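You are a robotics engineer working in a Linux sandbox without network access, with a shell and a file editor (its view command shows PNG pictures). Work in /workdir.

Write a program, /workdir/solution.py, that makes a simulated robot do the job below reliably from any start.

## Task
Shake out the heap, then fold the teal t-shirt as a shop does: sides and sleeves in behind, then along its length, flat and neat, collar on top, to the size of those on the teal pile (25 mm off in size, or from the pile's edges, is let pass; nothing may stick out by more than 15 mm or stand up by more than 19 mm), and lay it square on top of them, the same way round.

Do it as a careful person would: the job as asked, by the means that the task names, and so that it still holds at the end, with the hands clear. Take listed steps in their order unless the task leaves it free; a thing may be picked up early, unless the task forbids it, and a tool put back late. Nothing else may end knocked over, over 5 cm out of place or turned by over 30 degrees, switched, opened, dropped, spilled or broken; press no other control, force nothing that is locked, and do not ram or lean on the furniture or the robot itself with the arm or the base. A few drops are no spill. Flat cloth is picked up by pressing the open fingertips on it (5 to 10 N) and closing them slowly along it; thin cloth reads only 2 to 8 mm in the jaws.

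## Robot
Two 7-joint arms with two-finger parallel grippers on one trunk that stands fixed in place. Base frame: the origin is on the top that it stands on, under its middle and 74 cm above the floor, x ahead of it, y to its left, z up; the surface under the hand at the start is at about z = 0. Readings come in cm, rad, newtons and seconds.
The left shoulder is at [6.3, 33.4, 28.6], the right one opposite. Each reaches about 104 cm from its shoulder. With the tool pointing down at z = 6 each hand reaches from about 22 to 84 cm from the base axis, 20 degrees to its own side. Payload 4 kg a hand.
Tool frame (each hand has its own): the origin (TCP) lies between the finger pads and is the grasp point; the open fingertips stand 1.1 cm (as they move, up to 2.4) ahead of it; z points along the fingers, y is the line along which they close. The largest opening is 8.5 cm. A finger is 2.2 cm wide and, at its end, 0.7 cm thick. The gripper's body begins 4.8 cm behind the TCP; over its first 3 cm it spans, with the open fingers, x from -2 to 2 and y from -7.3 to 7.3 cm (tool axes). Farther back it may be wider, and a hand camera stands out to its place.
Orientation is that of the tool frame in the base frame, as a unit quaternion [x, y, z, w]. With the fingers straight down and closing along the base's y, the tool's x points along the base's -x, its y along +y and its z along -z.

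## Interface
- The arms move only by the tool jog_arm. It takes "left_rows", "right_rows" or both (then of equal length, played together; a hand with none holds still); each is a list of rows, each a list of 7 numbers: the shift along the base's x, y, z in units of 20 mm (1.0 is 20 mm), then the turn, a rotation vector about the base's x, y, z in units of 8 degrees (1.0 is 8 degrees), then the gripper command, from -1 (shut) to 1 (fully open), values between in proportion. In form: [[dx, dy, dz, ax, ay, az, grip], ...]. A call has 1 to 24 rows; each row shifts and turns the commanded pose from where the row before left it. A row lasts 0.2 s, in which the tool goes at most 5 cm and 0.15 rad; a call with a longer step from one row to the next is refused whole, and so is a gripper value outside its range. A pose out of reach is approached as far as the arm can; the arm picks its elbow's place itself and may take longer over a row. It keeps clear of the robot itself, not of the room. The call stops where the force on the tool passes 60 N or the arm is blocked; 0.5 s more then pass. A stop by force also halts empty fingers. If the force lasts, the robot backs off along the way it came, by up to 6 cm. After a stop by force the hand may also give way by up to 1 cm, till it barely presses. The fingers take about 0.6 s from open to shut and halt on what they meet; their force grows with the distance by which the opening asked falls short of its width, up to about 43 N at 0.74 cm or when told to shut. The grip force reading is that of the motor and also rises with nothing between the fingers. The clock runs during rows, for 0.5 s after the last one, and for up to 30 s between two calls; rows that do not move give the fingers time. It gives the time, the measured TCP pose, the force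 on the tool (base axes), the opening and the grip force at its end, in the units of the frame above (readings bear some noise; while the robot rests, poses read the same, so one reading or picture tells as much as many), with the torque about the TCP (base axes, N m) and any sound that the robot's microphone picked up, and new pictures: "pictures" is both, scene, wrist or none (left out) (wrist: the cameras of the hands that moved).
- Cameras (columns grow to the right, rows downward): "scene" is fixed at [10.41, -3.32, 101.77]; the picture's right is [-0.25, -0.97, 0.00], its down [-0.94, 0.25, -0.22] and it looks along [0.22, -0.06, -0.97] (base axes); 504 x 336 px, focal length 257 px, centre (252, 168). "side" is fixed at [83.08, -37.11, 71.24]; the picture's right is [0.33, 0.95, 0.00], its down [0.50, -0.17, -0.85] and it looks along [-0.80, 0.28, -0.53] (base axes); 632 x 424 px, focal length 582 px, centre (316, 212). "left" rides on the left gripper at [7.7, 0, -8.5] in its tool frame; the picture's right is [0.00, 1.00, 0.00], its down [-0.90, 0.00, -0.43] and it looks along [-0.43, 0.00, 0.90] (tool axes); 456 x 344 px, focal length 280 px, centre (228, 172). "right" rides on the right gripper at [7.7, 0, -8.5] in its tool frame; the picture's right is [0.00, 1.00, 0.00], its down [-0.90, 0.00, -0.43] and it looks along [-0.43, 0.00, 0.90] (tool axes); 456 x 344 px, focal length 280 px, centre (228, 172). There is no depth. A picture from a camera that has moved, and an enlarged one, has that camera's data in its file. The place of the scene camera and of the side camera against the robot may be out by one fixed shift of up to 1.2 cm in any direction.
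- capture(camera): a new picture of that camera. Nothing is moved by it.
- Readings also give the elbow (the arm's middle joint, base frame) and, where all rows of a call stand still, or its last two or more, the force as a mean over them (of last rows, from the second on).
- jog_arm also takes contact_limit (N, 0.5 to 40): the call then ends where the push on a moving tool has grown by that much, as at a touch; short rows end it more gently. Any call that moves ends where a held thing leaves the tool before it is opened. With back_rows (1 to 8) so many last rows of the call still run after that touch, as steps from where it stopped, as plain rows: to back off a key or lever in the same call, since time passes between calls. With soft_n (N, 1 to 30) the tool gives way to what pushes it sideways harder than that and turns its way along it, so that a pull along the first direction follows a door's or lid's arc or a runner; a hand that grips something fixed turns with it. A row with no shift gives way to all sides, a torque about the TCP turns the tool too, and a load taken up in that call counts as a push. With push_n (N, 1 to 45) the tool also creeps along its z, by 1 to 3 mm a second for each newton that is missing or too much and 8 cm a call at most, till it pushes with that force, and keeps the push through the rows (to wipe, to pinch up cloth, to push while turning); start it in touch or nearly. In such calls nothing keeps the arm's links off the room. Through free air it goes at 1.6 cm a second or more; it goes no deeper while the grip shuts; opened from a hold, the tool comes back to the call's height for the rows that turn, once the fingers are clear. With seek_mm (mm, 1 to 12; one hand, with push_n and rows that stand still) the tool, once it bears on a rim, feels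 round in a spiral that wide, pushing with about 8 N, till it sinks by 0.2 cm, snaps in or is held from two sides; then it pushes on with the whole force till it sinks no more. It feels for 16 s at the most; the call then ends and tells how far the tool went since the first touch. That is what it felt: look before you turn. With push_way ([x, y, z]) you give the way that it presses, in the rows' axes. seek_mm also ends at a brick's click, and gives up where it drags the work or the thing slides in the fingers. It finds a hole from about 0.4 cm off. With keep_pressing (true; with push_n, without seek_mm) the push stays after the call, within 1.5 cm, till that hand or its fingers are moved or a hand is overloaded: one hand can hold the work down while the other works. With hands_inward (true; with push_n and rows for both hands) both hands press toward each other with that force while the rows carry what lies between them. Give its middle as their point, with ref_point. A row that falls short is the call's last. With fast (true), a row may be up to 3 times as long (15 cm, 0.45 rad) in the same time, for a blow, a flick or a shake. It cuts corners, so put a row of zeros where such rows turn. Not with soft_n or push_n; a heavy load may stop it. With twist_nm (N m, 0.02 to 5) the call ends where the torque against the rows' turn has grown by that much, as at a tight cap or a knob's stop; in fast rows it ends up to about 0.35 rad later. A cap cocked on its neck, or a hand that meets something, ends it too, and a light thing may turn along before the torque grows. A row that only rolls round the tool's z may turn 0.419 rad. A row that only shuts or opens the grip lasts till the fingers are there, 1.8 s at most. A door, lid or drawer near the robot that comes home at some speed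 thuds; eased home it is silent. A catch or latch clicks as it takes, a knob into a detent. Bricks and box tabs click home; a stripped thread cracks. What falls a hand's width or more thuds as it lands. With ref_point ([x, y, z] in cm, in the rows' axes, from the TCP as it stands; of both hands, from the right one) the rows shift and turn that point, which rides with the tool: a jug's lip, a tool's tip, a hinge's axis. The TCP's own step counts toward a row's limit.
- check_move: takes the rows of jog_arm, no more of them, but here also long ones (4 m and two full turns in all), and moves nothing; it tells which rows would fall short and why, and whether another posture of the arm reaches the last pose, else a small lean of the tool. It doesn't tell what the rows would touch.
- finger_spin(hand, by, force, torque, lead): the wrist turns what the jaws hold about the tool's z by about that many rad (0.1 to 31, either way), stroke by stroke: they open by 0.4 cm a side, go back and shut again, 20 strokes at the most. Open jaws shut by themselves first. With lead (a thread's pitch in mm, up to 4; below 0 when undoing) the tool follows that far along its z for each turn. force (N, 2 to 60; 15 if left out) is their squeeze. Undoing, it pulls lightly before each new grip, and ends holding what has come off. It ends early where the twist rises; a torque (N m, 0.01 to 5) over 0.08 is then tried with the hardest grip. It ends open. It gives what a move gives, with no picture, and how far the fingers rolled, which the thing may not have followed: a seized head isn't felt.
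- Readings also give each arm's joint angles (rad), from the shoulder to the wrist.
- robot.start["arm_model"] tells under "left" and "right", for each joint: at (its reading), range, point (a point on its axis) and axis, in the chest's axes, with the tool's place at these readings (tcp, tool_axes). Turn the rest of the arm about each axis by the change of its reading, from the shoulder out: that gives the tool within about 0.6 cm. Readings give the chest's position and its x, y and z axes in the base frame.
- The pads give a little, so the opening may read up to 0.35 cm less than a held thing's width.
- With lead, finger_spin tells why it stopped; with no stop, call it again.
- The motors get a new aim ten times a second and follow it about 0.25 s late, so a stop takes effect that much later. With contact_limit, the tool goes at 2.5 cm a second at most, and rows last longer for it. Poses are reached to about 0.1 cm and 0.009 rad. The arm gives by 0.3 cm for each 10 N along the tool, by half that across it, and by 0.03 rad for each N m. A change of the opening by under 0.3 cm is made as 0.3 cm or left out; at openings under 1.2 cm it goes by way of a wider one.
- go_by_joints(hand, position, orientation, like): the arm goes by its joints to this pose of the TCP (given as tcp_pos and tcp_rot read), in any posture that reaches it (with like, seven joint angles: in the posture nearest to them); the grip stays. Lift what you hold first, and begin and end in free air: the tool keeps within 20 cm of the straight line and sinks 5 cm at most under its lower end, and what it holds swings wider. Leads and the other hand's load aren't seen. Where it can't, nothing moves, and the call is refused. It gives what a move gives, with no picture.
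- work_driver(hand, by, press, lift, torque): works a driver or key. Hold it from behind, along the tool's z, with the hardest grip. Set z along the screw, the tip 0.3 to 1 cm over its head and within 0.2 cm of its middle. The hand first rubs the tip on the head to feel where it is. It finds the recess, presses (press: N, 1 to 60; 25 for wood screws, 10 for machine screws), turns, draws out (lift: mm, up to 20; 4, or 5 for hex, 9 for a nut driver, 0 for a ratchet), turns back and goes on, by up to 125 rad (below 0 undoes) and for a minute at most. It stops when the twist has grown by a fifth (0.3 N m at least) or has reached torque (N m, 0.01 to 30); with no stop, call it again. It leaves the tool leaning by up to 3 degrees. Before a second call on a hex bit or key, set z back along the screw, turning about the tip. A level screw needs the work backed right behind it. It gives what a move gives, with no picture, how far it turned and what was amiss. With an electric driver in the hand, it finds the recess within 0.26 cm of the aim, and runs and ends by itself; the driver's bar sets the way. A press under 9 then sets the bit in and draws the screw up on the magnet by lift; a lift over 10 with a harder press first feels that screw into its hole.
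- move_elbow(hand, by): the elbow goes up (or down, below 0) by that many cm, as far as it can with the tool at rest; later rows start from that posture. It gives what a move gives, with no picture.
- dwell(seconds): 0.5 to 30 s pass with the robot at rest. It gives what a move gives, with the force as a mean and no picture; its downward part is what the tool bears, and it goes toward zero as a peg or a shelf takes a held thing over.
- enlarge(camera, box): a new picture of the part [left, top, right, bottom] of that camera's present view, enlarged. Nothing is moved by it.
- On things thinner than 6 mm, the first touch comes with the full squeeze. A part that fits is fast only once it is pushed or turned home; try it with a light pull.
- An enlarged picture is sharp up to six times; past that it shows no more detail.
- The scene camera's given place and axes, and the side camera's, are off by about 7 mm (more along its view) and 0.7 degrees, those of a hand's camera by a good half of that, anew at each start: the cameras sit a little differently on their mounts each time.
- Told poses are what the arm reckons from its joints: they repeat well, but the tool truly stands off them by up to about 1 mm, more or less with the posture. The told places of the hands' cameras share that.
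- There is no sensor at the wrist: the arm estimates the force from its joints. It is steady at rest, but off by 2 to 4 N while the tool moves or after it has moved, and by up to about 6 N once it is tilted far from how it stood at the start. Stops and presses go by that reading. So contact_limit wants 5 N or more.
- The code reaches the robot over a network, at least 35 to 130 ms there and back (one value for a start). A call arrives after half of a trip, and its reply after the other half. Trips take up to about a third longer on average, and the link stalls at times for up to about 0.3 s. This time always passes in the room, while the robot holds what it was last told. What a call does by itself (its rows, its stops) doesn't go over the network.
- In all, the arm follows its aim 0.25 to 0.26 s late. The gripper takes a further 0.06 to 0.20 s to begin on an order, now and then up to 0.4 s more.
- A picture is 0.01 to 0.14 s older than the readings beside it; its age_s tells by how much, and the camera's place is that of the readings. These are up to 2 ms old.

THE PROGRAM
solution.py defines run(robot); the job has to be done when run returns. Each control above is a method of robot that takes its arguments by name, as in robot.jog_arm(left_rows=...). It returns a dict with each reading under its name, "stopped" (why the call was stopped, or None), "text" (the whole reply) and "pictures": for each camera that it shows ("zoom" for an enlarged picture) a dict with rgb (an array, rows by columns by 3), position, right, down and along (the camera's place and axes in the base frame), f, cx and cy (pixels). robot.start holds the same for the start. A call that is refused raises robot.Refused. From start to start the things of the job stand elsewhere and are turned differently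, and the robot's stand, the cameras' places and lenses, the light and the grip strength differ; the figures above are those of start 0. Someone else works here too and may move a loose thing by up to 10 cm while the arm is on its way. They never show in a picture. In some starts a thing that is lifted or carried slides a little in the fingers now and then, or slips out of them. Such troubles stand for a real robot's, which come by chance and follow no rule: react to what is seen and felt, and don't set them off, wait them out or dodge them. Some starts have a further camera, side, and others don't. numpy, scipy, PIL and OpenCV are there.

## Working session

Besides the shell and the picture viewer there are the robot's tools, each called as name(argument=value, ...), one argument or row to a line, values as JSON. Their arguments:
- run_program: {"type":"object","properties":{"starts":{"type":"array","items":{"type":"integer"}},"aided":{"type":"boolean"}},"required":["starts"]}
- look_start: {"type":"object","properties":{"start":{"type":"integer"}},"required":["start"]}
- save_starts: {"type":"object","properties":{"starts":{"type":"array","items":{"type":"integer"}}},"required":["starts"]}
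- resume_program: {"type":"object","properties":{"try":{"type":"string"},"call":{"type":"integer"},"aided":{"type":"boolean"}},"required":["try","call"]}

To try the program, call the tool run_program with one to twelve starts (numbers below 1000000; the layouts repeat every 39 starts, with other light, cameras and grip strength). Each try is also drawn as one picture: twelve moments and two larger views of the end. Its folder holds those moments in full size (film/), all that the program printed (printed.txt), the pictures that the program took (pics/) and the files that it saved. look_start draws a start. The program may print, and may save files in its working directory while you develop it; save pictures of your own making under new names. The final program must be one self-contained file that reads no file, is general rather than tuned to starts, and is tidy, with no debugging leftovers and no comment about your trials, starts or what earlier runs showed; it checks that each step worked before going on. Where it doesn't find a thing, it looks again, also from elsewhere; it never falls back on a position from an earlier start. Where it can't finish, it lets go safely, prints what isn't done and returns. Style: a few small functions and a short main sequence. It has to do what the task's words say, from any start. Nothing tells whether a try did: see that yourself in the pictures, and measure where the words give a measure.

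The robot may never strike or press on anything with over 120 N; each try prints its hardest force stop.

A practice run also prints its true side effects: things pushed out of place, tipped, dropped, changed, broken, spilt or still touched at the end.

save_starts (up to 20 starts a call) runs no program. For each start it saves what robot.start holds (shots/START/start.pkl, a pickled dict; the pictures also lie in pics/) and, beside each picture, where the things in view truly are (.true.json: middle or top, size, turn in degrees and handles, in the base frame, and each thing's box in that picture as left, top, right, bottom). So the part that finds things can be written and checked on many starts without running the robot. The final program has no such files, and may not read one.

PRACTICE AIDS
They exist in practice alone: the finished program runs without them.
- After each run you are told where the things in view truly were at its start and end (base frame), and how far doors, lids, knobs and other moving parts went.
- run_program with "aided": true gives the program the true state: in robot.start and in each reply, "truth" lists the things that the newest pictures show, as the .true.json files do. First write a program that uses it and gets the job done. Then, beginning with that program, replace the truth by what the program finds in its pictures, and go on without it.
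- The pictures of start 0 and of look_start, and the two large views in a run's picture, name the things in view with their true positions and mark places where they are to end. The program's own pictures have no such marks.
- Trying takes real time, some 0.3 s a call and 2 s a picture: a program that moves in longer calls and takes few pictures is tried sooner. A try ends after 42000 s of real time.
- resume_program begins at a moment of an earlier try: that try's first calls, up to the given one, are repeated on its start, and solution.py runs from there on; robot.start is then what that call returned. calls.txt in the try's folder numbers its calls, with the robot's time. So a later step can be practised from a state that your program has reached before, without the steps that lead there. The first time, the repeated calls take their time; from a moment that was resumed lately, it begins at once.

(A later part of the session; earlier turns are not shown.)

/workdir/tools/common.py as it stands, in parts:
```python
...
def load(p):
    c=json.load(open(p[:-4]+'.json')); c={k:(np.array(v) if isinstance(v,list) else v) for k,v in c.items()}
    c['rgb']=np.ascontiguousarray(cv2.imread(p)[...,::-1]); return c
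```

View /tmp/a.png

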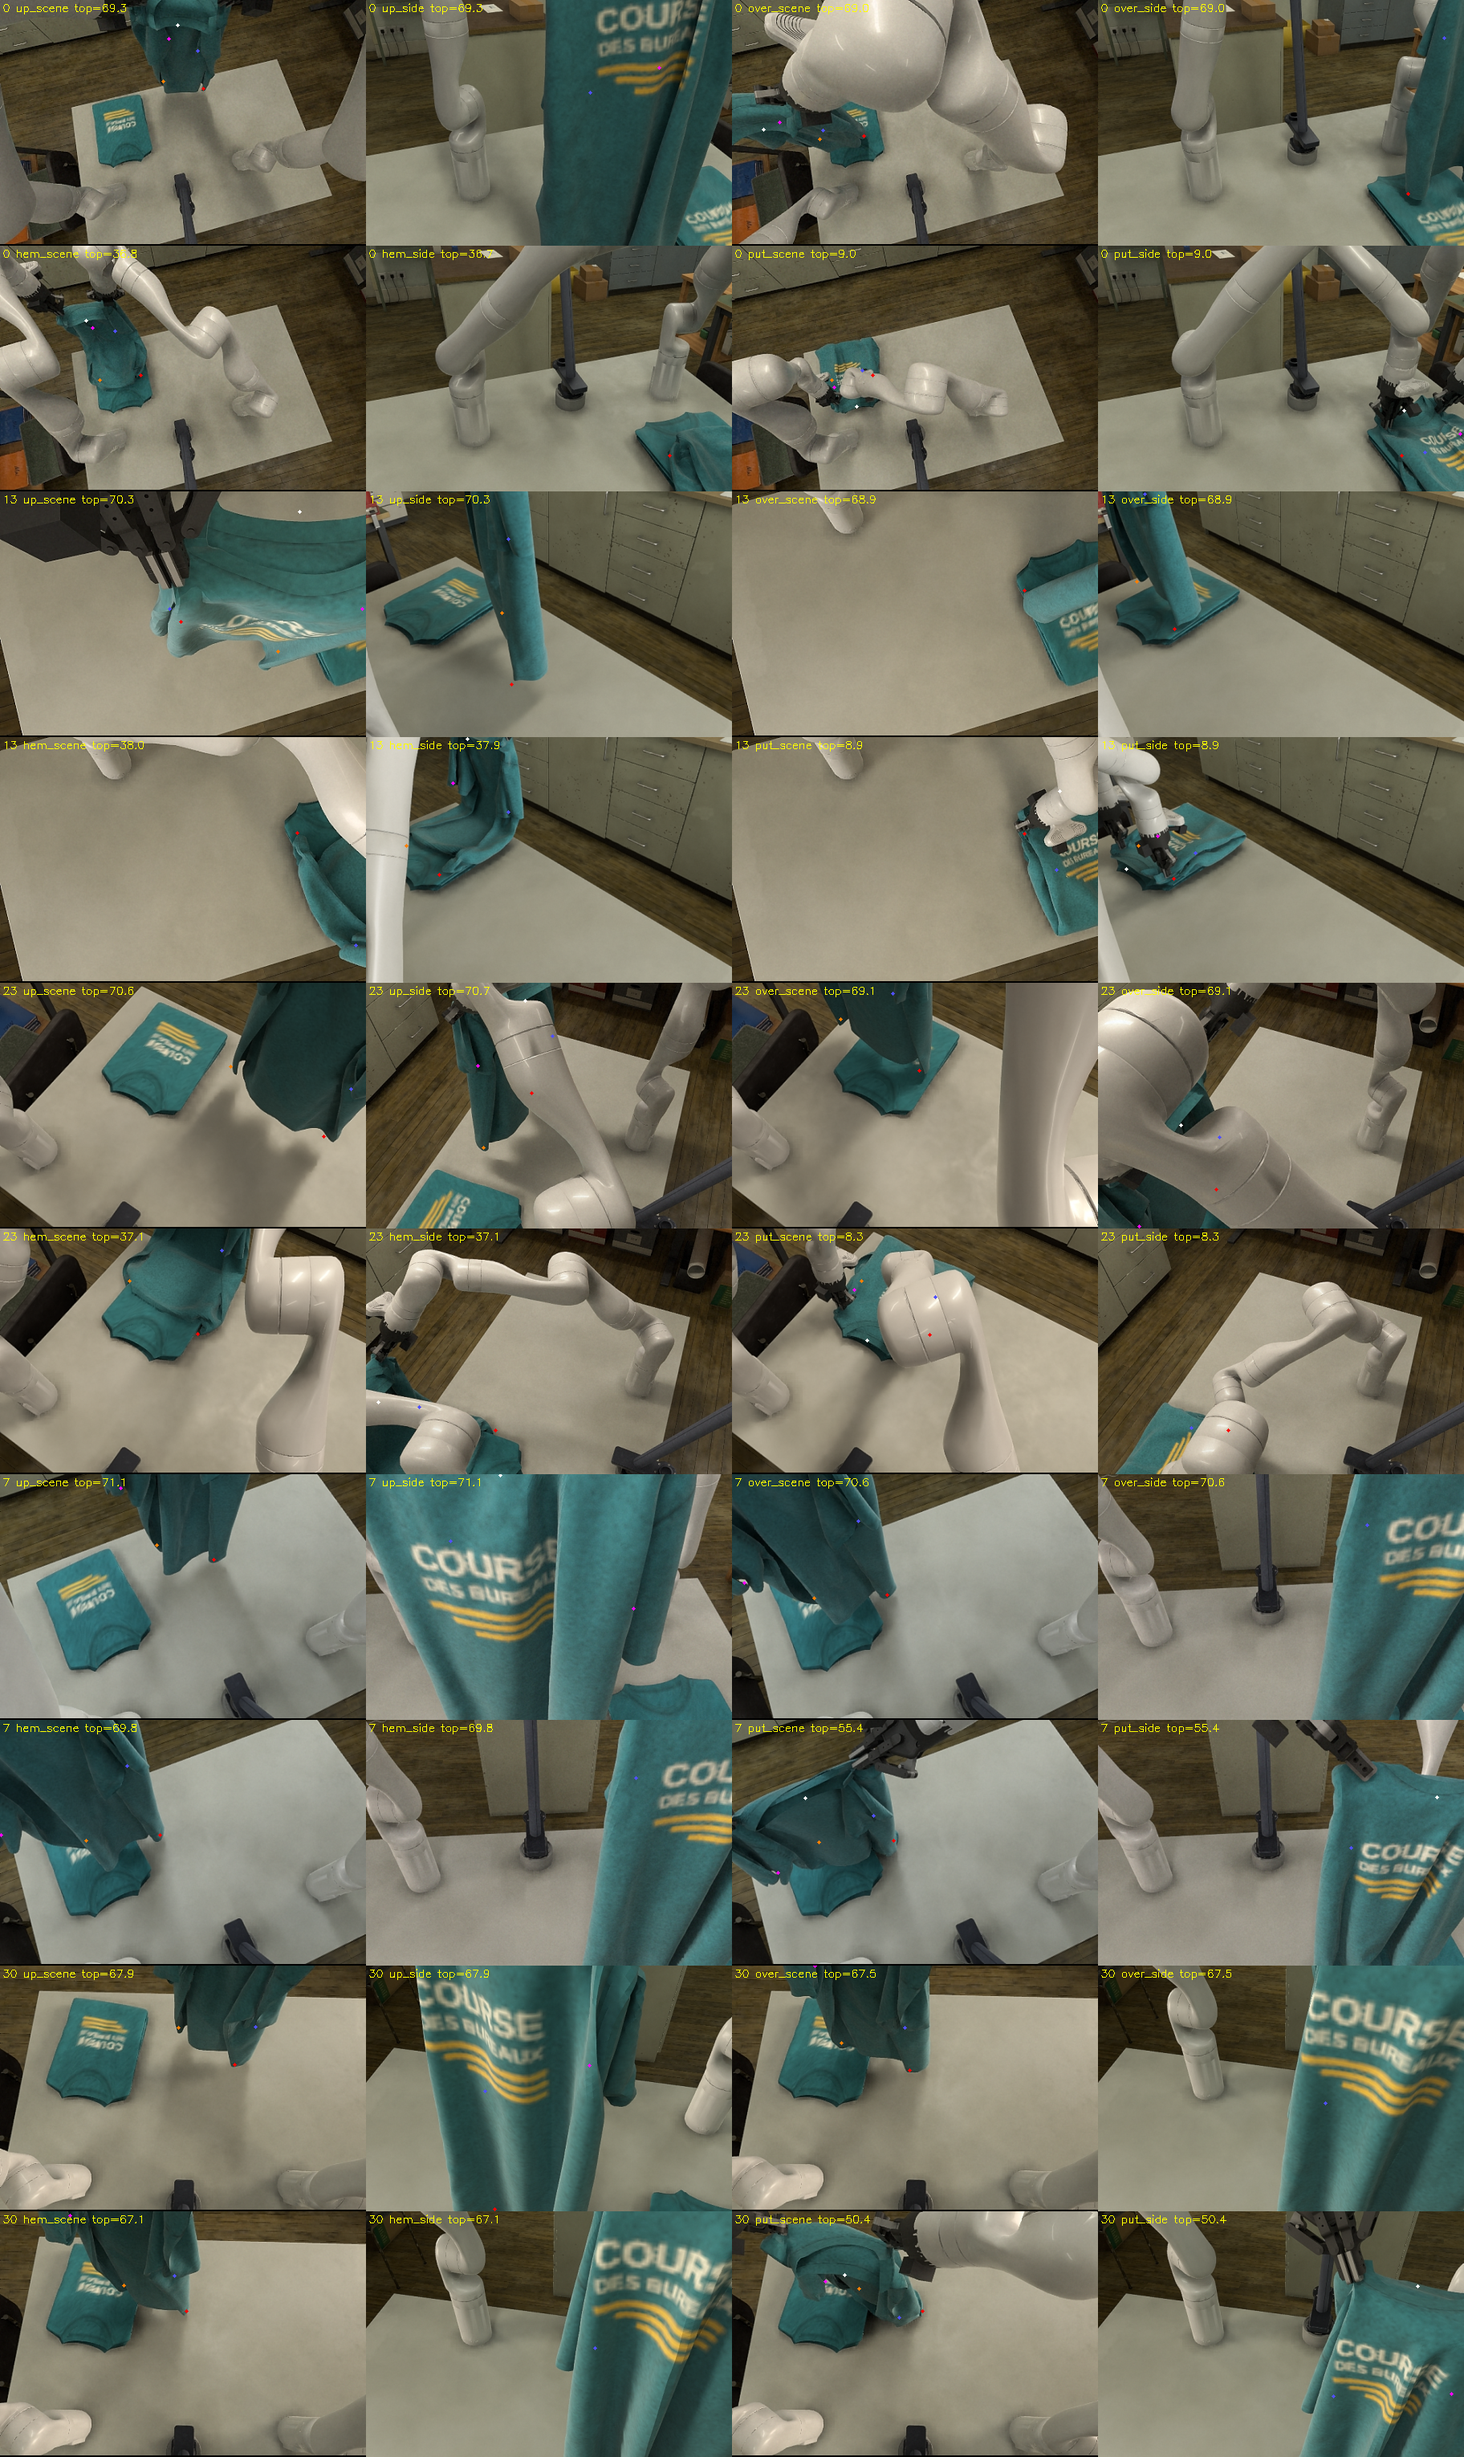

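View /tmp/b.png

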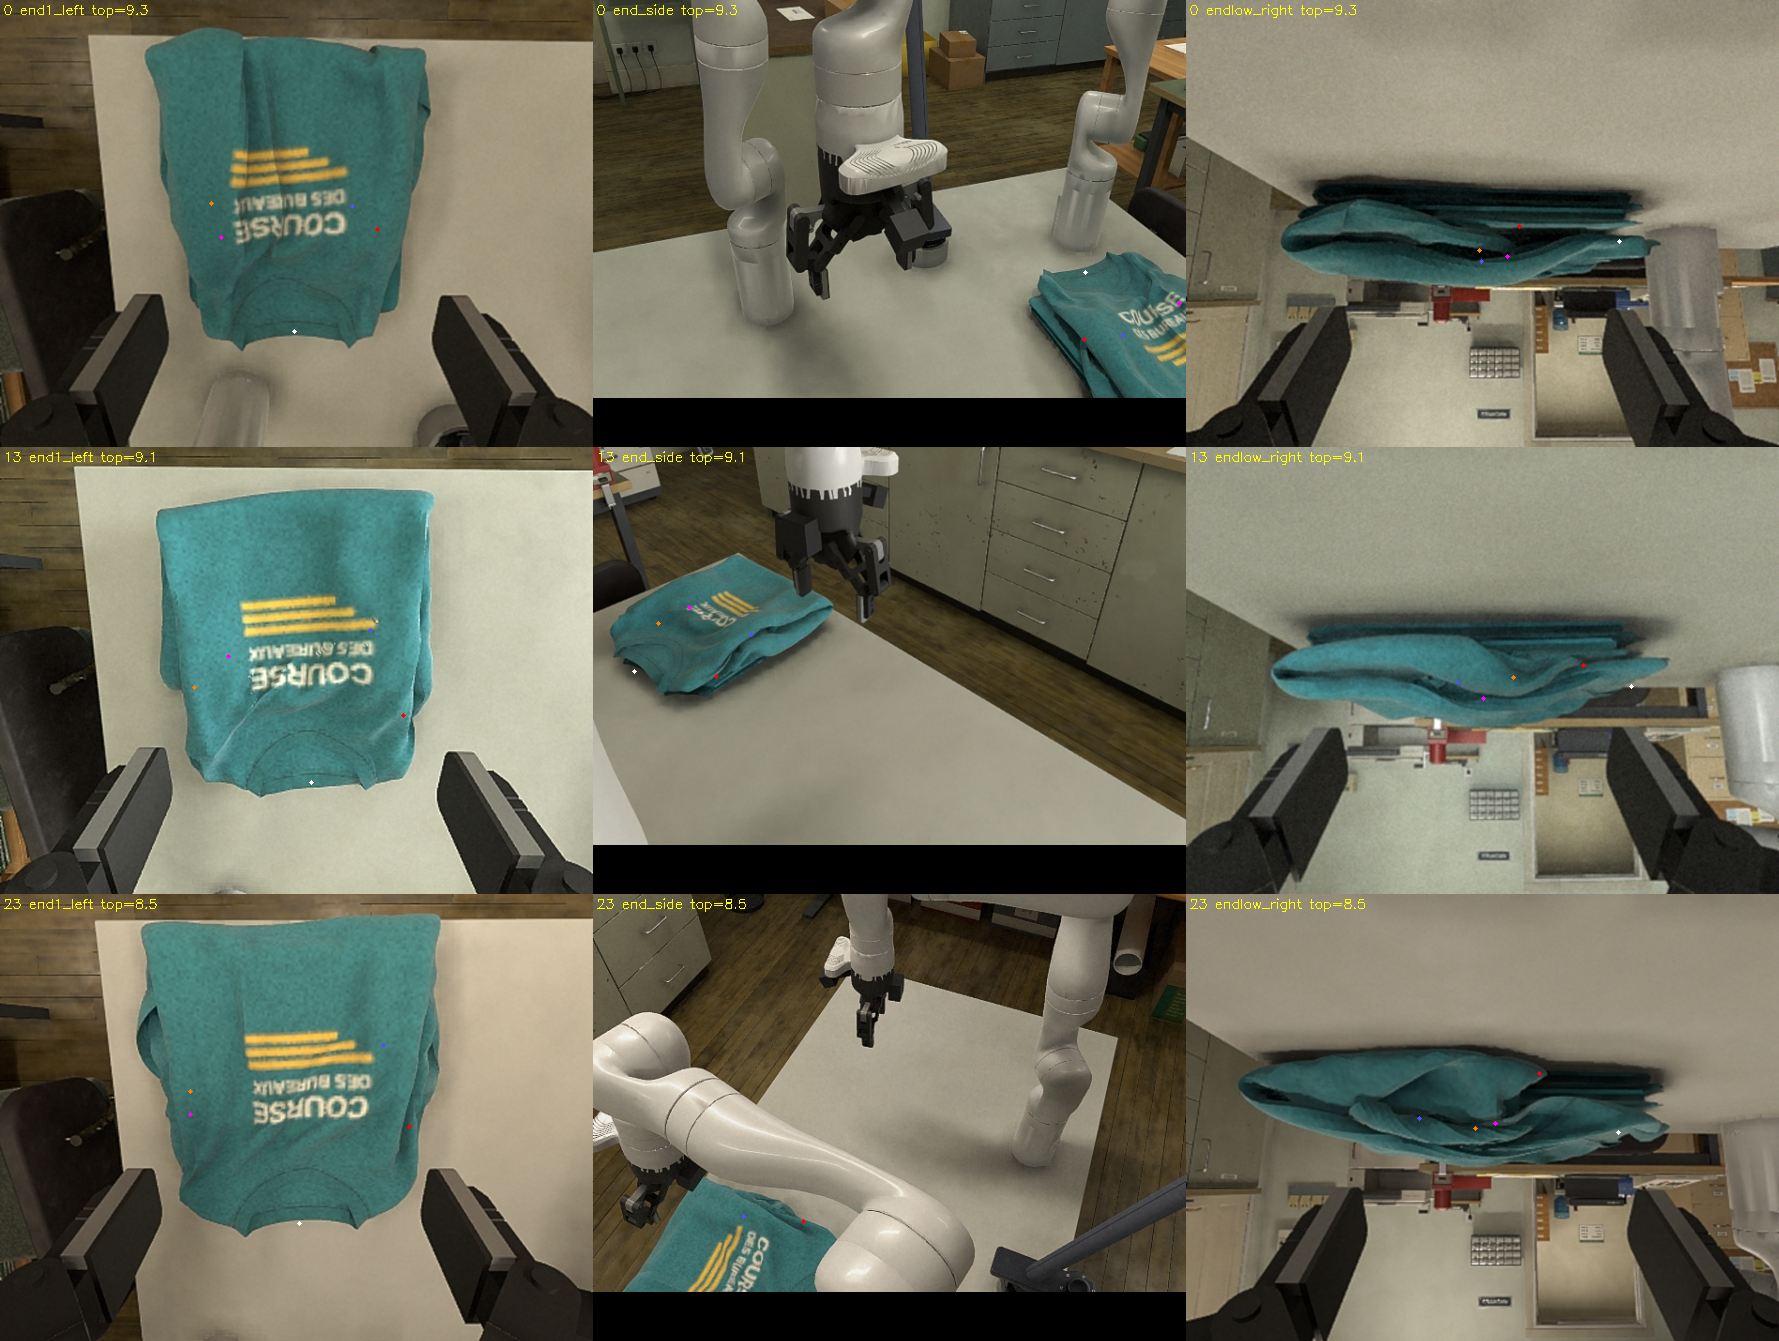

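View /tmp/c.png

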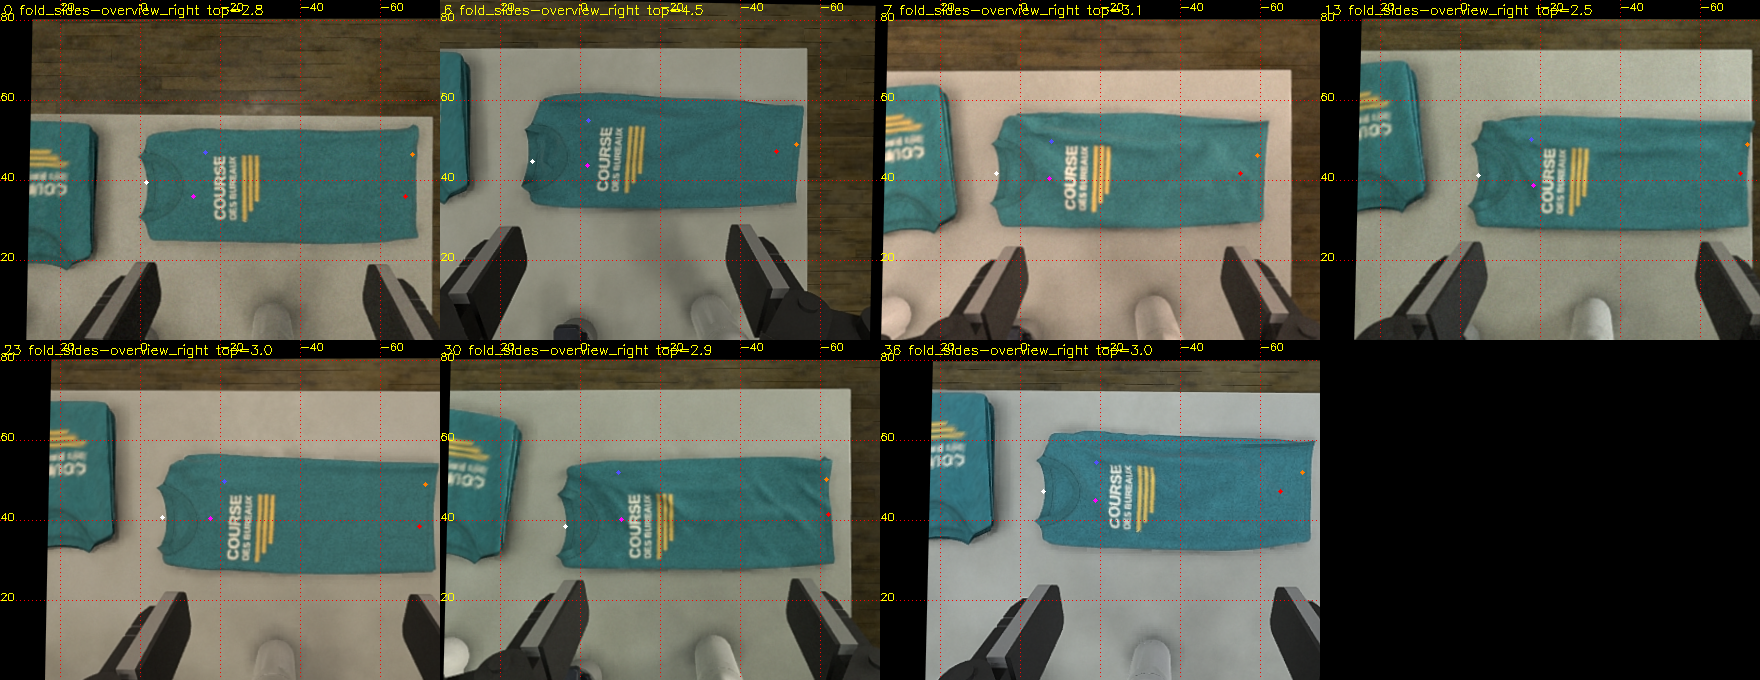

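```bash
cd /workdir; sed -n 95,204p src/e4.py; ls runs/007_start0/*.pkl | tail -22 | xargs -n1 basename | tr '\n' ' '; which gcc cc g++ clang; nproc; python -c "import numba" ; python -c "import mujoco"
```

```text
    pinch(b, {"left": (PL, head(u)), "right": (PR, head(u))})
    g.yl = g.yn - 5.5; g.yr = g.yl - max(np.linalg.norm(flat(PL - PR)) + 0.3, 57); g.dz = 0
    b.path(two(g, (PL[0] + PR[0]) / 2 - 6, 20), two(g, 48, 58)); shake(b, HANDS, [0, 0, -6], 1); shots(b, "s2")

def fold_side(b, g, xf, S, H, sgn):
    """sgn +1: the far side comes toward the robot"""
    PL = flat(S) + [-2.0 * sgn, -1.5, 0]; PR = flat(H) + [-2.5 * sgn, 2.5, 0]
    if PL[0] > g.far - 3 or S[2] < -1.5:
        PL = np.array([g.far - 3, g.yn - 15 + 0.5 * max(0, 50 - (g.far - 3 - (xf - 28.6))), 0])
    PL[0] = max(PL[0], 14); PR[0] = min(PR[0], g.far - 2.5)
    cl, cr = (-29, -45) if sgn > 0 else (-150, -45)
    if sgn < 0: cl = 29 - 90
    pinch(b, {"left": (PL, cl), "right": (PR, cr)})
    rl = abs(PL[0] - xf) if sgn > 0 else 21.0; rr = abs(PR[0] - xf)
    legs = []
    for a in np.radians([30, 60, 90, 120, 150, 180]):
        f = a / np.pi; leg = {}
        for h, P, r, cam in (("left", PL, rl, cl), ("right", PR, rr, cr)):
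            r0 = abs(P[0] - xf); rad = r0 + (r - 1.0 - r0) * min(1, 2 * f)
            leg[h] = ([xf + sgn * rad * np.cos(a), P[1], 3.3 + 0.8 * r * np.sin(a) + 1.0 * f], cam)
        legs.append({**leg, "step": 3.5})
    b.path(*legs); shots(b, "fold2"); release(b, HANDS)

def pairp(c, z, a, half, cam):
    """hands across heading a about c, the left one on the left"""
    P = {h: flat(c) + SIDE[h] * half * hd(a + 90) + z * UP for h in HANDS}
    return {h: (P[h], aim(h, P[h] + (z == 0) * 3 * UP, cam + a, 32 if z > 15 and a > 30 else 0)) for h in HANDS}

def strip_axis(b):
    N, HA, HB, SA, SB = pts(b); u = unit(flat((HA + HB) / 2 - N))
    return flat(N) - 2.6 * u, u

def c_lay(b, g, cam, half, u0):
    e = hd(g.a); c = g.c
    b.path({**pairp(c + 21.5 * e, 37.5 + 5.5 - u0, g.a, half, cam), "step": 3.5}); shots(b, "hem")
    legs = [pairp(c + (18.6 - r * np.cos(np.radians(t))) * e, 6.5 + r * np.sin(np.radians(t)), g.a, half, cam)
            for t, r in ((75, 30), (55, 29.5), (35, 30), (15, 31), (2, 37.2 - u0 - 0.5))]
    b.path(*[{**l, "step": 3.5} for l in legs]); shots(b, "put"); release(b, HANDS)

def end_shoulders(b, g, faceup, close, jbend):
    O, u = strip_axis(b); u0, half = 5.5, 11.3
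    a0 = head(u) if faceup else head(-u); cam = {(0, "v"): 0, (0, "u"): -90, (1, "v"): 0, (1, "u"): 90}[(faceup, close)]
    c0 = O + u0 * u
    pinch(b, pairp(c0, 0, a0, half, cam), thick=0.7)
    e = hd(g.a); m = np.array([max(c0[0], 40), c0[1] - 8, 0])
    if jbend:
        yp = g.py - 14.3
        b.path(pairp(c0 + 5 * u, 22, a0, half, cam), pairp(m + [0, -2, 0], 50, a0 - 25, half, cam)); shots(b, "up")
        b.path(*[{**pairp(p, z, a, half, cam), "step": 3} for p, z, a in (([g.px - 13, yp + 3], 54, 45), ([g.px - 9, g.py - 2], 55, 12), (g.c - 1 * e, 55, g.a))]); shots(b, "over")
    else:
        b.path(pairp(c0 + 5 * u, 22, a0, half, cam), pairp(m, 48, a0 * 0.6, half, cam), pairp(m + [2, 4, 0], 70, a0 * 0.15, half, cam)); shots(b, "up")
        b.path({**pairp(g.c - 14 * e, 69, g.a, half, cam), "step": 3}); shots(b, "over")
    c_lay(b, g, cam, half, u0)

def end_middle(b, g):
    O, u = strip_axis(b); half = 11.3; c0 = O + 37.3 * u; a0 = head(u); e = hd(g.a)
    pinch(b, pairp(c0, 0, a0, half, 90), thick=0.7)
    b.path(pairp(c0 - 5 * u, 20, a0, half, 90), pairp([42, g.yn - 20], 44, a0 / 2, half, 90)); shots(b, "up")
    b.path({**pairp(g.c - 19 * e, 45, g.a, half, 90), "step": 3.5}); shots(b, "over")
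    b.path({**pairp(g.c + 16.5 * e, 11, g.a, half, 90), "step": 3.5}, pairp(g.c + 17 * e, 8, g.a, half, 90)); shots(b, "put"); release(b, HANDS)

def end_packet(b, g, close):
    O, u = strip_axis(b); N, HA, HB, SA, SB = pts(b); H = flat(HA + HB) / 2 - 3 * u; a = head(u)
    pinch(b, {"right": (H, a)}, w=8.0, thick=0.5)
    F = O + 36 * u; r = np.linalg.norm(H - F)
    b.path(*[{"right": (F + (r - t / 180) * np.cos(np.radians(t)) * u + (3.5 + 0.8 * r * np.sin(np.radians(t)) + t / 120) * UP, a + t / 4), "step": 3.5} for t in (30, 60, 90, 120, 150, 180)])
    release(b, ["right"]); top(b, g, "packet")
    N, HA, HB, SA, SB = pts(b); u0 = max(7.5, (flat(HA + HB) / 2 - O) @ u + 2.5); L("u0", u0); u0 = min(u0, 12)
    half = 11.3; cam = 0 if close == "v" else -90; a0 = head(-u); c0 = O + u0 * u; e = hd(g.a)
    pinch(b, pairp(c0, 0, a0, half, cam), w=6.0, thick=1.2)
    b.path(pairp(c0 + 4 * u, 20, a0, half, cam), pairp([max(c0[0], 42), c0[1]], 38, a0 / 2, half, cam)); shots(b, "up")
    b.path({**pairp(g.c + 20 * e, 46 - u0, g.a, half, cam), "step": 3.5}); shots(b, "over")
    b.path(*[{**pairp(g.c + x * e, z, g.a, half, cam), "step": 3} for x, z in ((19, 42 - u0), (-16 + u0, 12), (-18 + u0, 8))]); shots(b, "put"); release(b, HANDS)

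PLAN = {0: (3, "sv"), 1: (2, "sv"), 3: (1, "su"), 5: (2, "jv"), 6: (3, "m"), 7: (2, "pv"), 9: (1, "ju"), 12: (2, "su"), 16: (1, "pu"), 23: (3, "su"), 28: (3, "m"), 34: (2, "pv")}

def run(robot):
    b = Bot(robot); sid = ident(robot); g = G(); g.k = STARTS.index(sid); route, end = PLAN[sid]; b.log(f"start {sid} {route} {end}"); b.tr()
    pile = max((t for t in robot.start["truth"] if t["name"].startswith("folded")), key=lambda t: t["centre"][2])
    g.c = flat(pile["centre"]); g.px, g.py = g.c[:2]; g.a = pile["yaw"] - 90
    g.far = 57 + 5 * np.ceil((g.px - 37.5) / 5); g.yn = 5 * round(g.py / 5) - 23
    front(b, g)
    if route == 1:
        side_hold(b, g, 14.7, 5.5); X = g.far - 3.5
        b.path(two(g, 24, 56), two(g, 25, 43), two(g, X, 5, step=3.5), two(g, X + 0.5, 3.5)); shots(b, "lay1")
        b.path({"right": ([X - 4, g.yr, 9],), "step": 2}, {"right": ([X - 6.5, g.yr, 4.2],), "step": 2}); release(b, HANDS); top(b, g, "flat2")
        N, HA, HB, SA, SB = pts(b); fold_side(b, g, (N[0] - 14.3 + HA[0] + 9.0) / 2, SA, HA, -1)
    else:
        side_hold(b, g, 21, 8); X = max(18, g.far - 50)
        over_edge(b, g, two(g, g.far - 12, 15), two(g, X + 2, 7), two(g, X, 3.5)); shots(b, "lay1")
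        release(b, HANDS); top(b, g, "flat1")
        ridge_a(b, g)
        if route == 2:
            X = max(18, g.far - 53)
            over_edge(b, g, two(g, g.far - 10, 26), two(g, X + 3, 6), two(g, X, 3.5)); shots(b, "lay2")
            release(b, HANDS); top(b, g, "flat2")
            N, HA, HB, SA, SB = pts(b); fold_side(b, g, X - 2 + 28.6, SB, HB, 1)
        else:
            X = max(20, g.far - 45)
            over_edge(b, g, two(g, X, 28)); shots(b, "lay2")
            N, HA, HB, SA, SB = pts(b); xf = np.clip(HB[0] - 8.5, X + 2, X + 16); L("xf", xf - X)
            b.path(two(g, xf, 29, step=3.5), two(g, xf + 10, 25, step=3.5), two(g, xf + 26, 6, step=3.5), two(g, xf + 27, 3.8)); shots(b, "fold2")
            release(b, HANDS)
    top(b, g, "strip")
    if end[0] in "sj": end_shoulders(b, g, int(route == 3), end[1], end[0] == "j")
    elif end == "m": end_middle(b, g)
    else: end_packet(b, g, end[1])
    b.path({"right": ([42, -25, 35], 10, 1), "left": ([42, g.py + 4, 35], 0, 1)})
    b.path({"left": look("left", [g.px + 3, g.py, 58], [g.px - 6, g.py, 0], [1, 0, 0])}); shots(b, "end", ("left", "scene", "side"))
    b.path({"right": look("right", [g.px + 4, g.py - 50, 24], [g.px, g.py, 0], [0, 0, 1])}); shots(b, "endside", ("right",))
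p045_flat1_side.pkl p051_s2_scene.pkl p052_s2_side.pkl p054_lay2_scene.pkl p055_lay2_side.pkl p057_fold2_scene.pkl p058_fold2_side.pkl p062_strip_right.pkl p063_strip_scene.pkl p064_strip_side.pkl p069_up_scene.pkl p070_up_side.pkl p072_over_scene.pkl p073_over_side.pkl p075_hem_scene.pkl p076_hem_side.pkl p078_put_scene.pkl p079_put_side.pkl p083_end_left.pkl p084_end_scene.pkl p085_end_side.pkl p087_endside_right.pkl 2which: no gcc in (/usr/local/sbin:/usr/local/bin:/usr/sbin:/usr/bin:/sbin:/bin)
which: no cc in (/usr/local/sbin:/usr/local/bin:/usr/sbin:/usr/bin:/sbin:/bin)
which: no g++ in (/usr/local/sbin:/usr/local/bin:/usr/sbin:/usr/bin:/sbin:/bin)
which: no clang in (/usr/local/sbin:/usr/local/bin:/usr/sbin:/usr/bin:/sbin:/bin)
Traceback (most recent call last):
  File "<string>", line 1, in <module>
    import numba
ModuleNotFoundError: No module named 'numba'
```

```bash
cd /workdir; for s in 7 30; do echo == $s; grep -n "fold_length" runs/008_start$s/log.txt | cut -c1-250; done; for s in 8 19 25; do tail -3 runs/008_start$s/log.txt | cut -c1-200; done
```

```text
== 7
81:73 fold_length/pinch/move t=182.6 real=2073 | [52.61, 1.3, 10.16] F[-0.3, 0.9, 1.2] w6.48/0.0 | [32.74, 1.15, 10.17] F[-0.3, -1.4, 1.9] w6.53/0.1 
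82:74 fold_length/pinch/move t=183.8 real=2078 | [52.59, 1.23, 3.19] F[-0.6, -1.4, 1.0] w6.48/0.1 | [32.49, 1.15, 3.16] F[1.2, -0.5, 1.1] w6.53/0.2 
83:75 fold_length/pinch t=193.0 real=2242 | [52.64, 1.09, 2.97] F[-0.3, 0.5, 7.3] w0.43/30.3 | [32.54, 1.26, 3.03] F[0.3, 0.2, 6.9] w0.67/12.2 
84:76 fold_length/pinch/set_grip t=194.0 real=2262 | [52.64, 1.09, 2.97] F[-0.4, 0.5, 7.4] w0.43/31.4 | [32.54, 1.26, 3.03] F[0.3, 0.2, 7.0] w0.67/12.7 
85:77 fold_length/move t=200.0 real=2360 | [46.68, 7.09, 70.55] F[1.8, 1.1, 0.6] w0.41/31.0 | [42.03, -12.51, 70.76] F[1.5, 0.5, 1.3] w0.6/10.0 
88:80 fold_length/move t=202.8 real=2399 | [38.13, 31.79, 69.77] F[1.2, 0.0, -2.0] w0.41/30.6 | [38.85, 10.05, 69.73] F[-0.2, 1.3, -1.0] w0.6/9.9 
91:83 fold_length/move t=203.9 real=2414 | [37.69, 33.64, 68.74] F[1.5, -4.8, -0.5] w0.41/31.1 | [38.73, 10.38, 69.75] F[0.8, 5.1, -1.2] w0.6/9.4 
94:86 fold_length/move t=205.1 real=2432 | [40.2, 34.81, 64.03] F[1.5, -5.7, -0.3] w0.41/30.7 | [40.07, 11.25, 67.32] F[1.2, 6.4, -0.4] w0.6/8.8 
95:87 fold_length/move t=206.7 real=2454 | [35.49, 34.32, 52.18] F[0.7, -5.7, 1.8] w0.41/30.8 | [35.46, 10.67, 55.49] F[3.0, 5.8, 0.4] w0.6/9.3 
98:90 fold_length/release/set_grip t=209.5 real=2488 | [35.5, 34.33, 52.13] F[1.8, 1.7, -1.2] w2.52/0.0 | [35.44, 10.63, 55.48] F[1.1, 0.4, -0.2] w2.47/0.0 
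99:91 fold_length/release/move t=215.5 real=2494 | [31.45, 34.15, 58.09] F[1.5, -0.1, -0.6] w2.52/0.2 | [31.62, 9.99, 61.45] F[0.5, 1.5, 0.4] w2.47/0.0 
100:92 fold_length/release/move t=217.0 real=2495 | [31.5, 33.91, 68.11] F[2.5, 2.1, -0.4] w2.52/0.1 | [31.46, 10.22, 71.55] F[1.6, 0.0, 0.6] w2.47/0.1 
== 30
80:72 fold_length/pinch/move t=168.4 real=1853 | [50.14, -1.99, 10.51] F[1.5, -1.2, 1.2] w4.0/0.0 | [32.22, -2.33, 10.44] F[2.1, -0.9, 2.2] w3.96/0.0 
81:73 fold_length/pinch/move t=170.4 real=1869 | [50.37, -2.01, 3.54] F[2.0, -0.3, -1.3] w4.0/0.0 | [32.24, -2.41, 3.33] F[0.9, -0.9, 2.8] w3.96/0.0 
82:74 fold_length/pinch t=182.2 real=2068 | [50.36, -2.03, 2.98] F[1.6, -0.2, 7.2] w0.68/14.4 | [32.49, -2.36, 2.97] F[2.9, -1.6, 6.5] w0.71/6.6 
83:75 fold_length/pinch/set_grip t=183.2 real=2085 | [50.36, -2.03, 2.98] F[1.6, -0.2, 7.1] w0.68/14.7 | [32.49, -2.36, 2.97] F[2.8, -1.5, 6.7] w0.71/6.8 
84:76 fold_length/move t=188.4 real=2161 | [46.08, 2.61, 68.66] F[1.0, -1.7, -1.5] w0.44/37.7 | [41.73, -14.91, 68.67] F[2.8, 0.2, -2.2] w0.27/37.9 
87:79 fold_length/move t=190.3 real=2188 | [44.0, 19.82, 68.12] F[1.3, -6.3, 1.1] w0.44/37.8 | [40.64, 0.05, 68.21] F[1.8, 1.8, -2.0] w0.27/37.4 
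90:82 fold_length/move t=191.4 real=2202 | [43.75, 22.07, 67.5] F[-0.1, -11.4, 2.0] w0.48/37.8 | [40.63, 1.11, 68.25] F[4.5, 8.0, -1.7] w0.27/37.5 
93:85 fold_length/move t=192.6 real=2218 | [46.1, 24.0, 63.01] F[-2.9, -11.2, 1.1] w0.48/38.0 | [42.79, 3.06, 64.44] F[5.0, 9.7, -2.9] w0.27/37.7 
94:86 fold_length/move t=194.3 real=2239 | [40.24, 24.85, 50.0] F[-1.8, -11.6, 1.1] w0.48/37.9 | [36.78, 3.87, 51.45] F[4.7, 9.7, -0.7] w0.27/37.9 
97:89 fold_length/release/set_grip t=196.9 real=2277 | [40.14, 24.61, 49.94] F[-0.2, -0.9, 2.2] w4.05/0.0 | [36.71, 4.23, 51.5] F[3.0, 1.3, 0.0] w3.96/0.0 
98:90 fold_length/release/move t=202.1 real=2288 | [40.36, 25.35, 55.94] F[1.1, 0.1, 0.2] w4.05/0.0 | [36.94, 3.36, 57.4] F[2.2, 0.6, -1.1] w3.96/0.0 
99:91 fold_length/release/move t=203.6 real=2289 | [40.17, 24.61, 65.92] F[-0.3, 0.2, 0.8] w4.05/0.1 | [36.71, 4.2, 67.54] F[2.5, -1.5, -1.9] w3.96/0.1 
TROUBLE the pile is not in sight
5 PIC trouble_scene [[57.0, -2.8, 0.3], [59.6, -13.2, 0.2], [45.2, -4.1, 1.2], [63.7, -5.3, 0.1]] neck [54.6, -23.1, 0.5] open 0.12 top 14.4 box [[50.6, -23.0, 1.0], [65.3, -18.5, 6.1], [64.8, -3.2, 0
6 PIC trouble_side [[57.0, -2.8, 0.3], [59.6, -13.2, 0.2], [45.2, -4.1, 1.2], [63.7, -5.3, 0.1]] neck [54.6, -23.1, 0.5] open 0.12 top 14.4 box [[50.6, -23.0, 1.0], [65.3, -18.5, 6.1], [64.8, -3.2, 0.
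TROUBLE the pile is not in sight
5 PIC trouble_scene [[26.3, 2.4, 0.4], [15.5, 2.9, 0.2], [28.5, 14.4, 1.2], [21.8, -3.3, 0.1]] neck [7.4, 10.7, 0.4] open 0.12 top 14.5 box [[23.5, -5.1, 0.3], [27.5, 16.6, 0.7], [8.7, 14.5, 0.9], [8.
6 PIC trouble_side [[26.3, 2.4, 0.4], [15.5, 2.9, 0.2], [28.5, 14.4, 1.2], [21.8, -3.3, 0.1]] neck [7.4, 10.7, 0.4] open 0.12 top 14.5 box [[23.5, -5.1, 0.3], [27.5, 16.6, 0.7], [8.7, 14.5, 0.9], [8.8
TROUBLE the pile is not in sight
5 PIC trouble_scene [[49.0, -23.2, 0.3], [46.4, -12.8, 0.2], [60.7, -21.9, 1.2], [42.3, -20.7, 0.1]] neck [51.4, -2.9, 0.5] open 0.12 top 14.4 box [[41.1, -22.8, 0.3], [62.7, -20.4, 0.7], [55.4, -3.0,
6 PIC trouble_side [[49.0, -23.2, 0.3], [46.4, -12.8, 0.2], [60.7, -21.9, 1.2], [42.3, -20.7, 0.1]] neck [51.4, -2.9, 0.5] open 0.12 top 14.4 box [[41.1, -22.8, 0.3], [62.7, -20.4, 0.7], [55.4, -3.0, 
```

```bash
cd /workdir; python -c "
import mujoco; print(mujoco.__version__)"; python tools/pk.py /tmp/a.png 4 0.9 ortho 'runs/007_start*/p*_strip_right.pkl' 'runs/007_start*/p*_packet_right.pkl'; python - <<'EOF'
import pickle,glob
for f in sorted(glob.glob('/workdir/runs/007_start*/p*_strip_right.pkl')+glob.glob('/workdir/runs/007_start*/p*_packet_right.pkl')+glob.glob('/workdir/runs/007_start*/p*_end_left.pkl')):
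    t=pickle.load(open(f,'rb'))['truth']; print(f.split('/')[-2:], t['top_z'], t.get('centre'))
print(t)
EOF
python tools/pk.py /tmp/b.png 4 1 raw 'runs/007_start7/p*_end*_[lr]*.pkl' 'runs/007_start16/p*_end*_[lr]*.pkl' 'runs/007_start34/p*_end*_[lr]*.pkl'
```

```text
3.10.0
['007_start0', 'p062_strip_right.pkl'] 2.6 [48.0, -28.6, -0.8]
['007_start0', 'p083_end_left.pkl'] 9.8 [41.2, 12.1, 5.6]
['007_start1', 'p072_strip_right.pkl'] 4.2 [54.7, 2.7, -0.1]
['007_start1', 'p094_end_left.pkl'] 4.2 [54.7, 2.7, -0.1]
['007_start12', 'p072_strip_right.pkl'] 4.0 [31.9, -22.2, 1.0]
['007_start12', 'p093_end_left.pkl'] 10.5 [38.8, 28.7, 5.4]
['007_start16', 'p056_strip_right.pkl'] 4.9 [60.1, -24.8, 1.1]
['007_start16', 'p066_packet_right.pkl'] 7.1 [58.8, -14.6, 1.8]
['007_start16', 'p084_end_left.pkl'] 9.1 [62.5, 9.0, 3.9]
['007_start23', 'p062_strip_right.pkl'] 3.5 [54.6, -34.3, 0.7]
['007_start23', 'p084_end_left.pkl'] 11.9 [50.1, 26.9, 6.4]
['007_start28', 'p063_strip_right.pkl'] 4.0 [49.0, -28.8, 0.8]
['007_start28', 'p081_end_left.pkl'] 9.7 [45.9, 14.1, 5.0]
['007_start3', 'p056_strip_right.pkl'] 6.3 [54.5, -17.2, 1.2]
['007_start3', 'p077_end_left.pkl'] 10.6 [48.1, 26.9, 4.9]
['007_start34', 'p071_strip_right.pkl'] 3.9 [30.8, -33.7, 0.8]
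['007_start34', 'p082_packet_right.pkl'] 6.0 [29.8, -24.5, 1.4]
['007_start34', 'p100_end_left.pkl'] 13.4 [53.0, 14.0, 5.4]
['007_start5', 'p070_strip_right.pkl'] 3.8 [30.4, -15.0, 0.8]
['007_start5', 'p091_end_left.pkl'] 12.9 [43.0, 46.2, 5.7]
['007_start6', 'p063_strip_right.pkl'] 3.5 [49.7, -15.2, 0.7]
['007_start6', 'p081_end_left.pkl'] 8.8 [53.8, 37.5, 5.0]
['007_start7', 'p072_strip_right.pkl'] 3.7 [30.8, -24.5, 0.9]
['007_start7', 'p082_packet_right.pkl'] 6.1 [29.9, -15.1, 1.6]
['007_start7', 'p100_end_left.pkl'] 9.8 [48.2, 32.7, 4.8]
['007_start9', 'p055_strip_right.pkl'] 4.7 [55.0, -28.9, 1.1]
['007_start9', 'p076_end_left.pkl'] 11.4 [47.8, 11.8, 5.2]
{'name': 'teal t-shirt', 'centre': [47.8, 11.8, 5.2], 'corners': [[57.8, -5.2, 0.2], [62.8, 13.8, 4.6], [39.4, 19.6, 4.9], [31.5, -4.9, 0.4]], 'top_z': 11.4, 'own_corners': [[49.9, -8.8, 0.2], [31.5, -4.9, 0.4], [49.4, 9.3, 0.2], [49.6, 17.0, 10.7]], 'lies_open': 0.22, 'neck': [46.5, 6.0, 4.7]}
```

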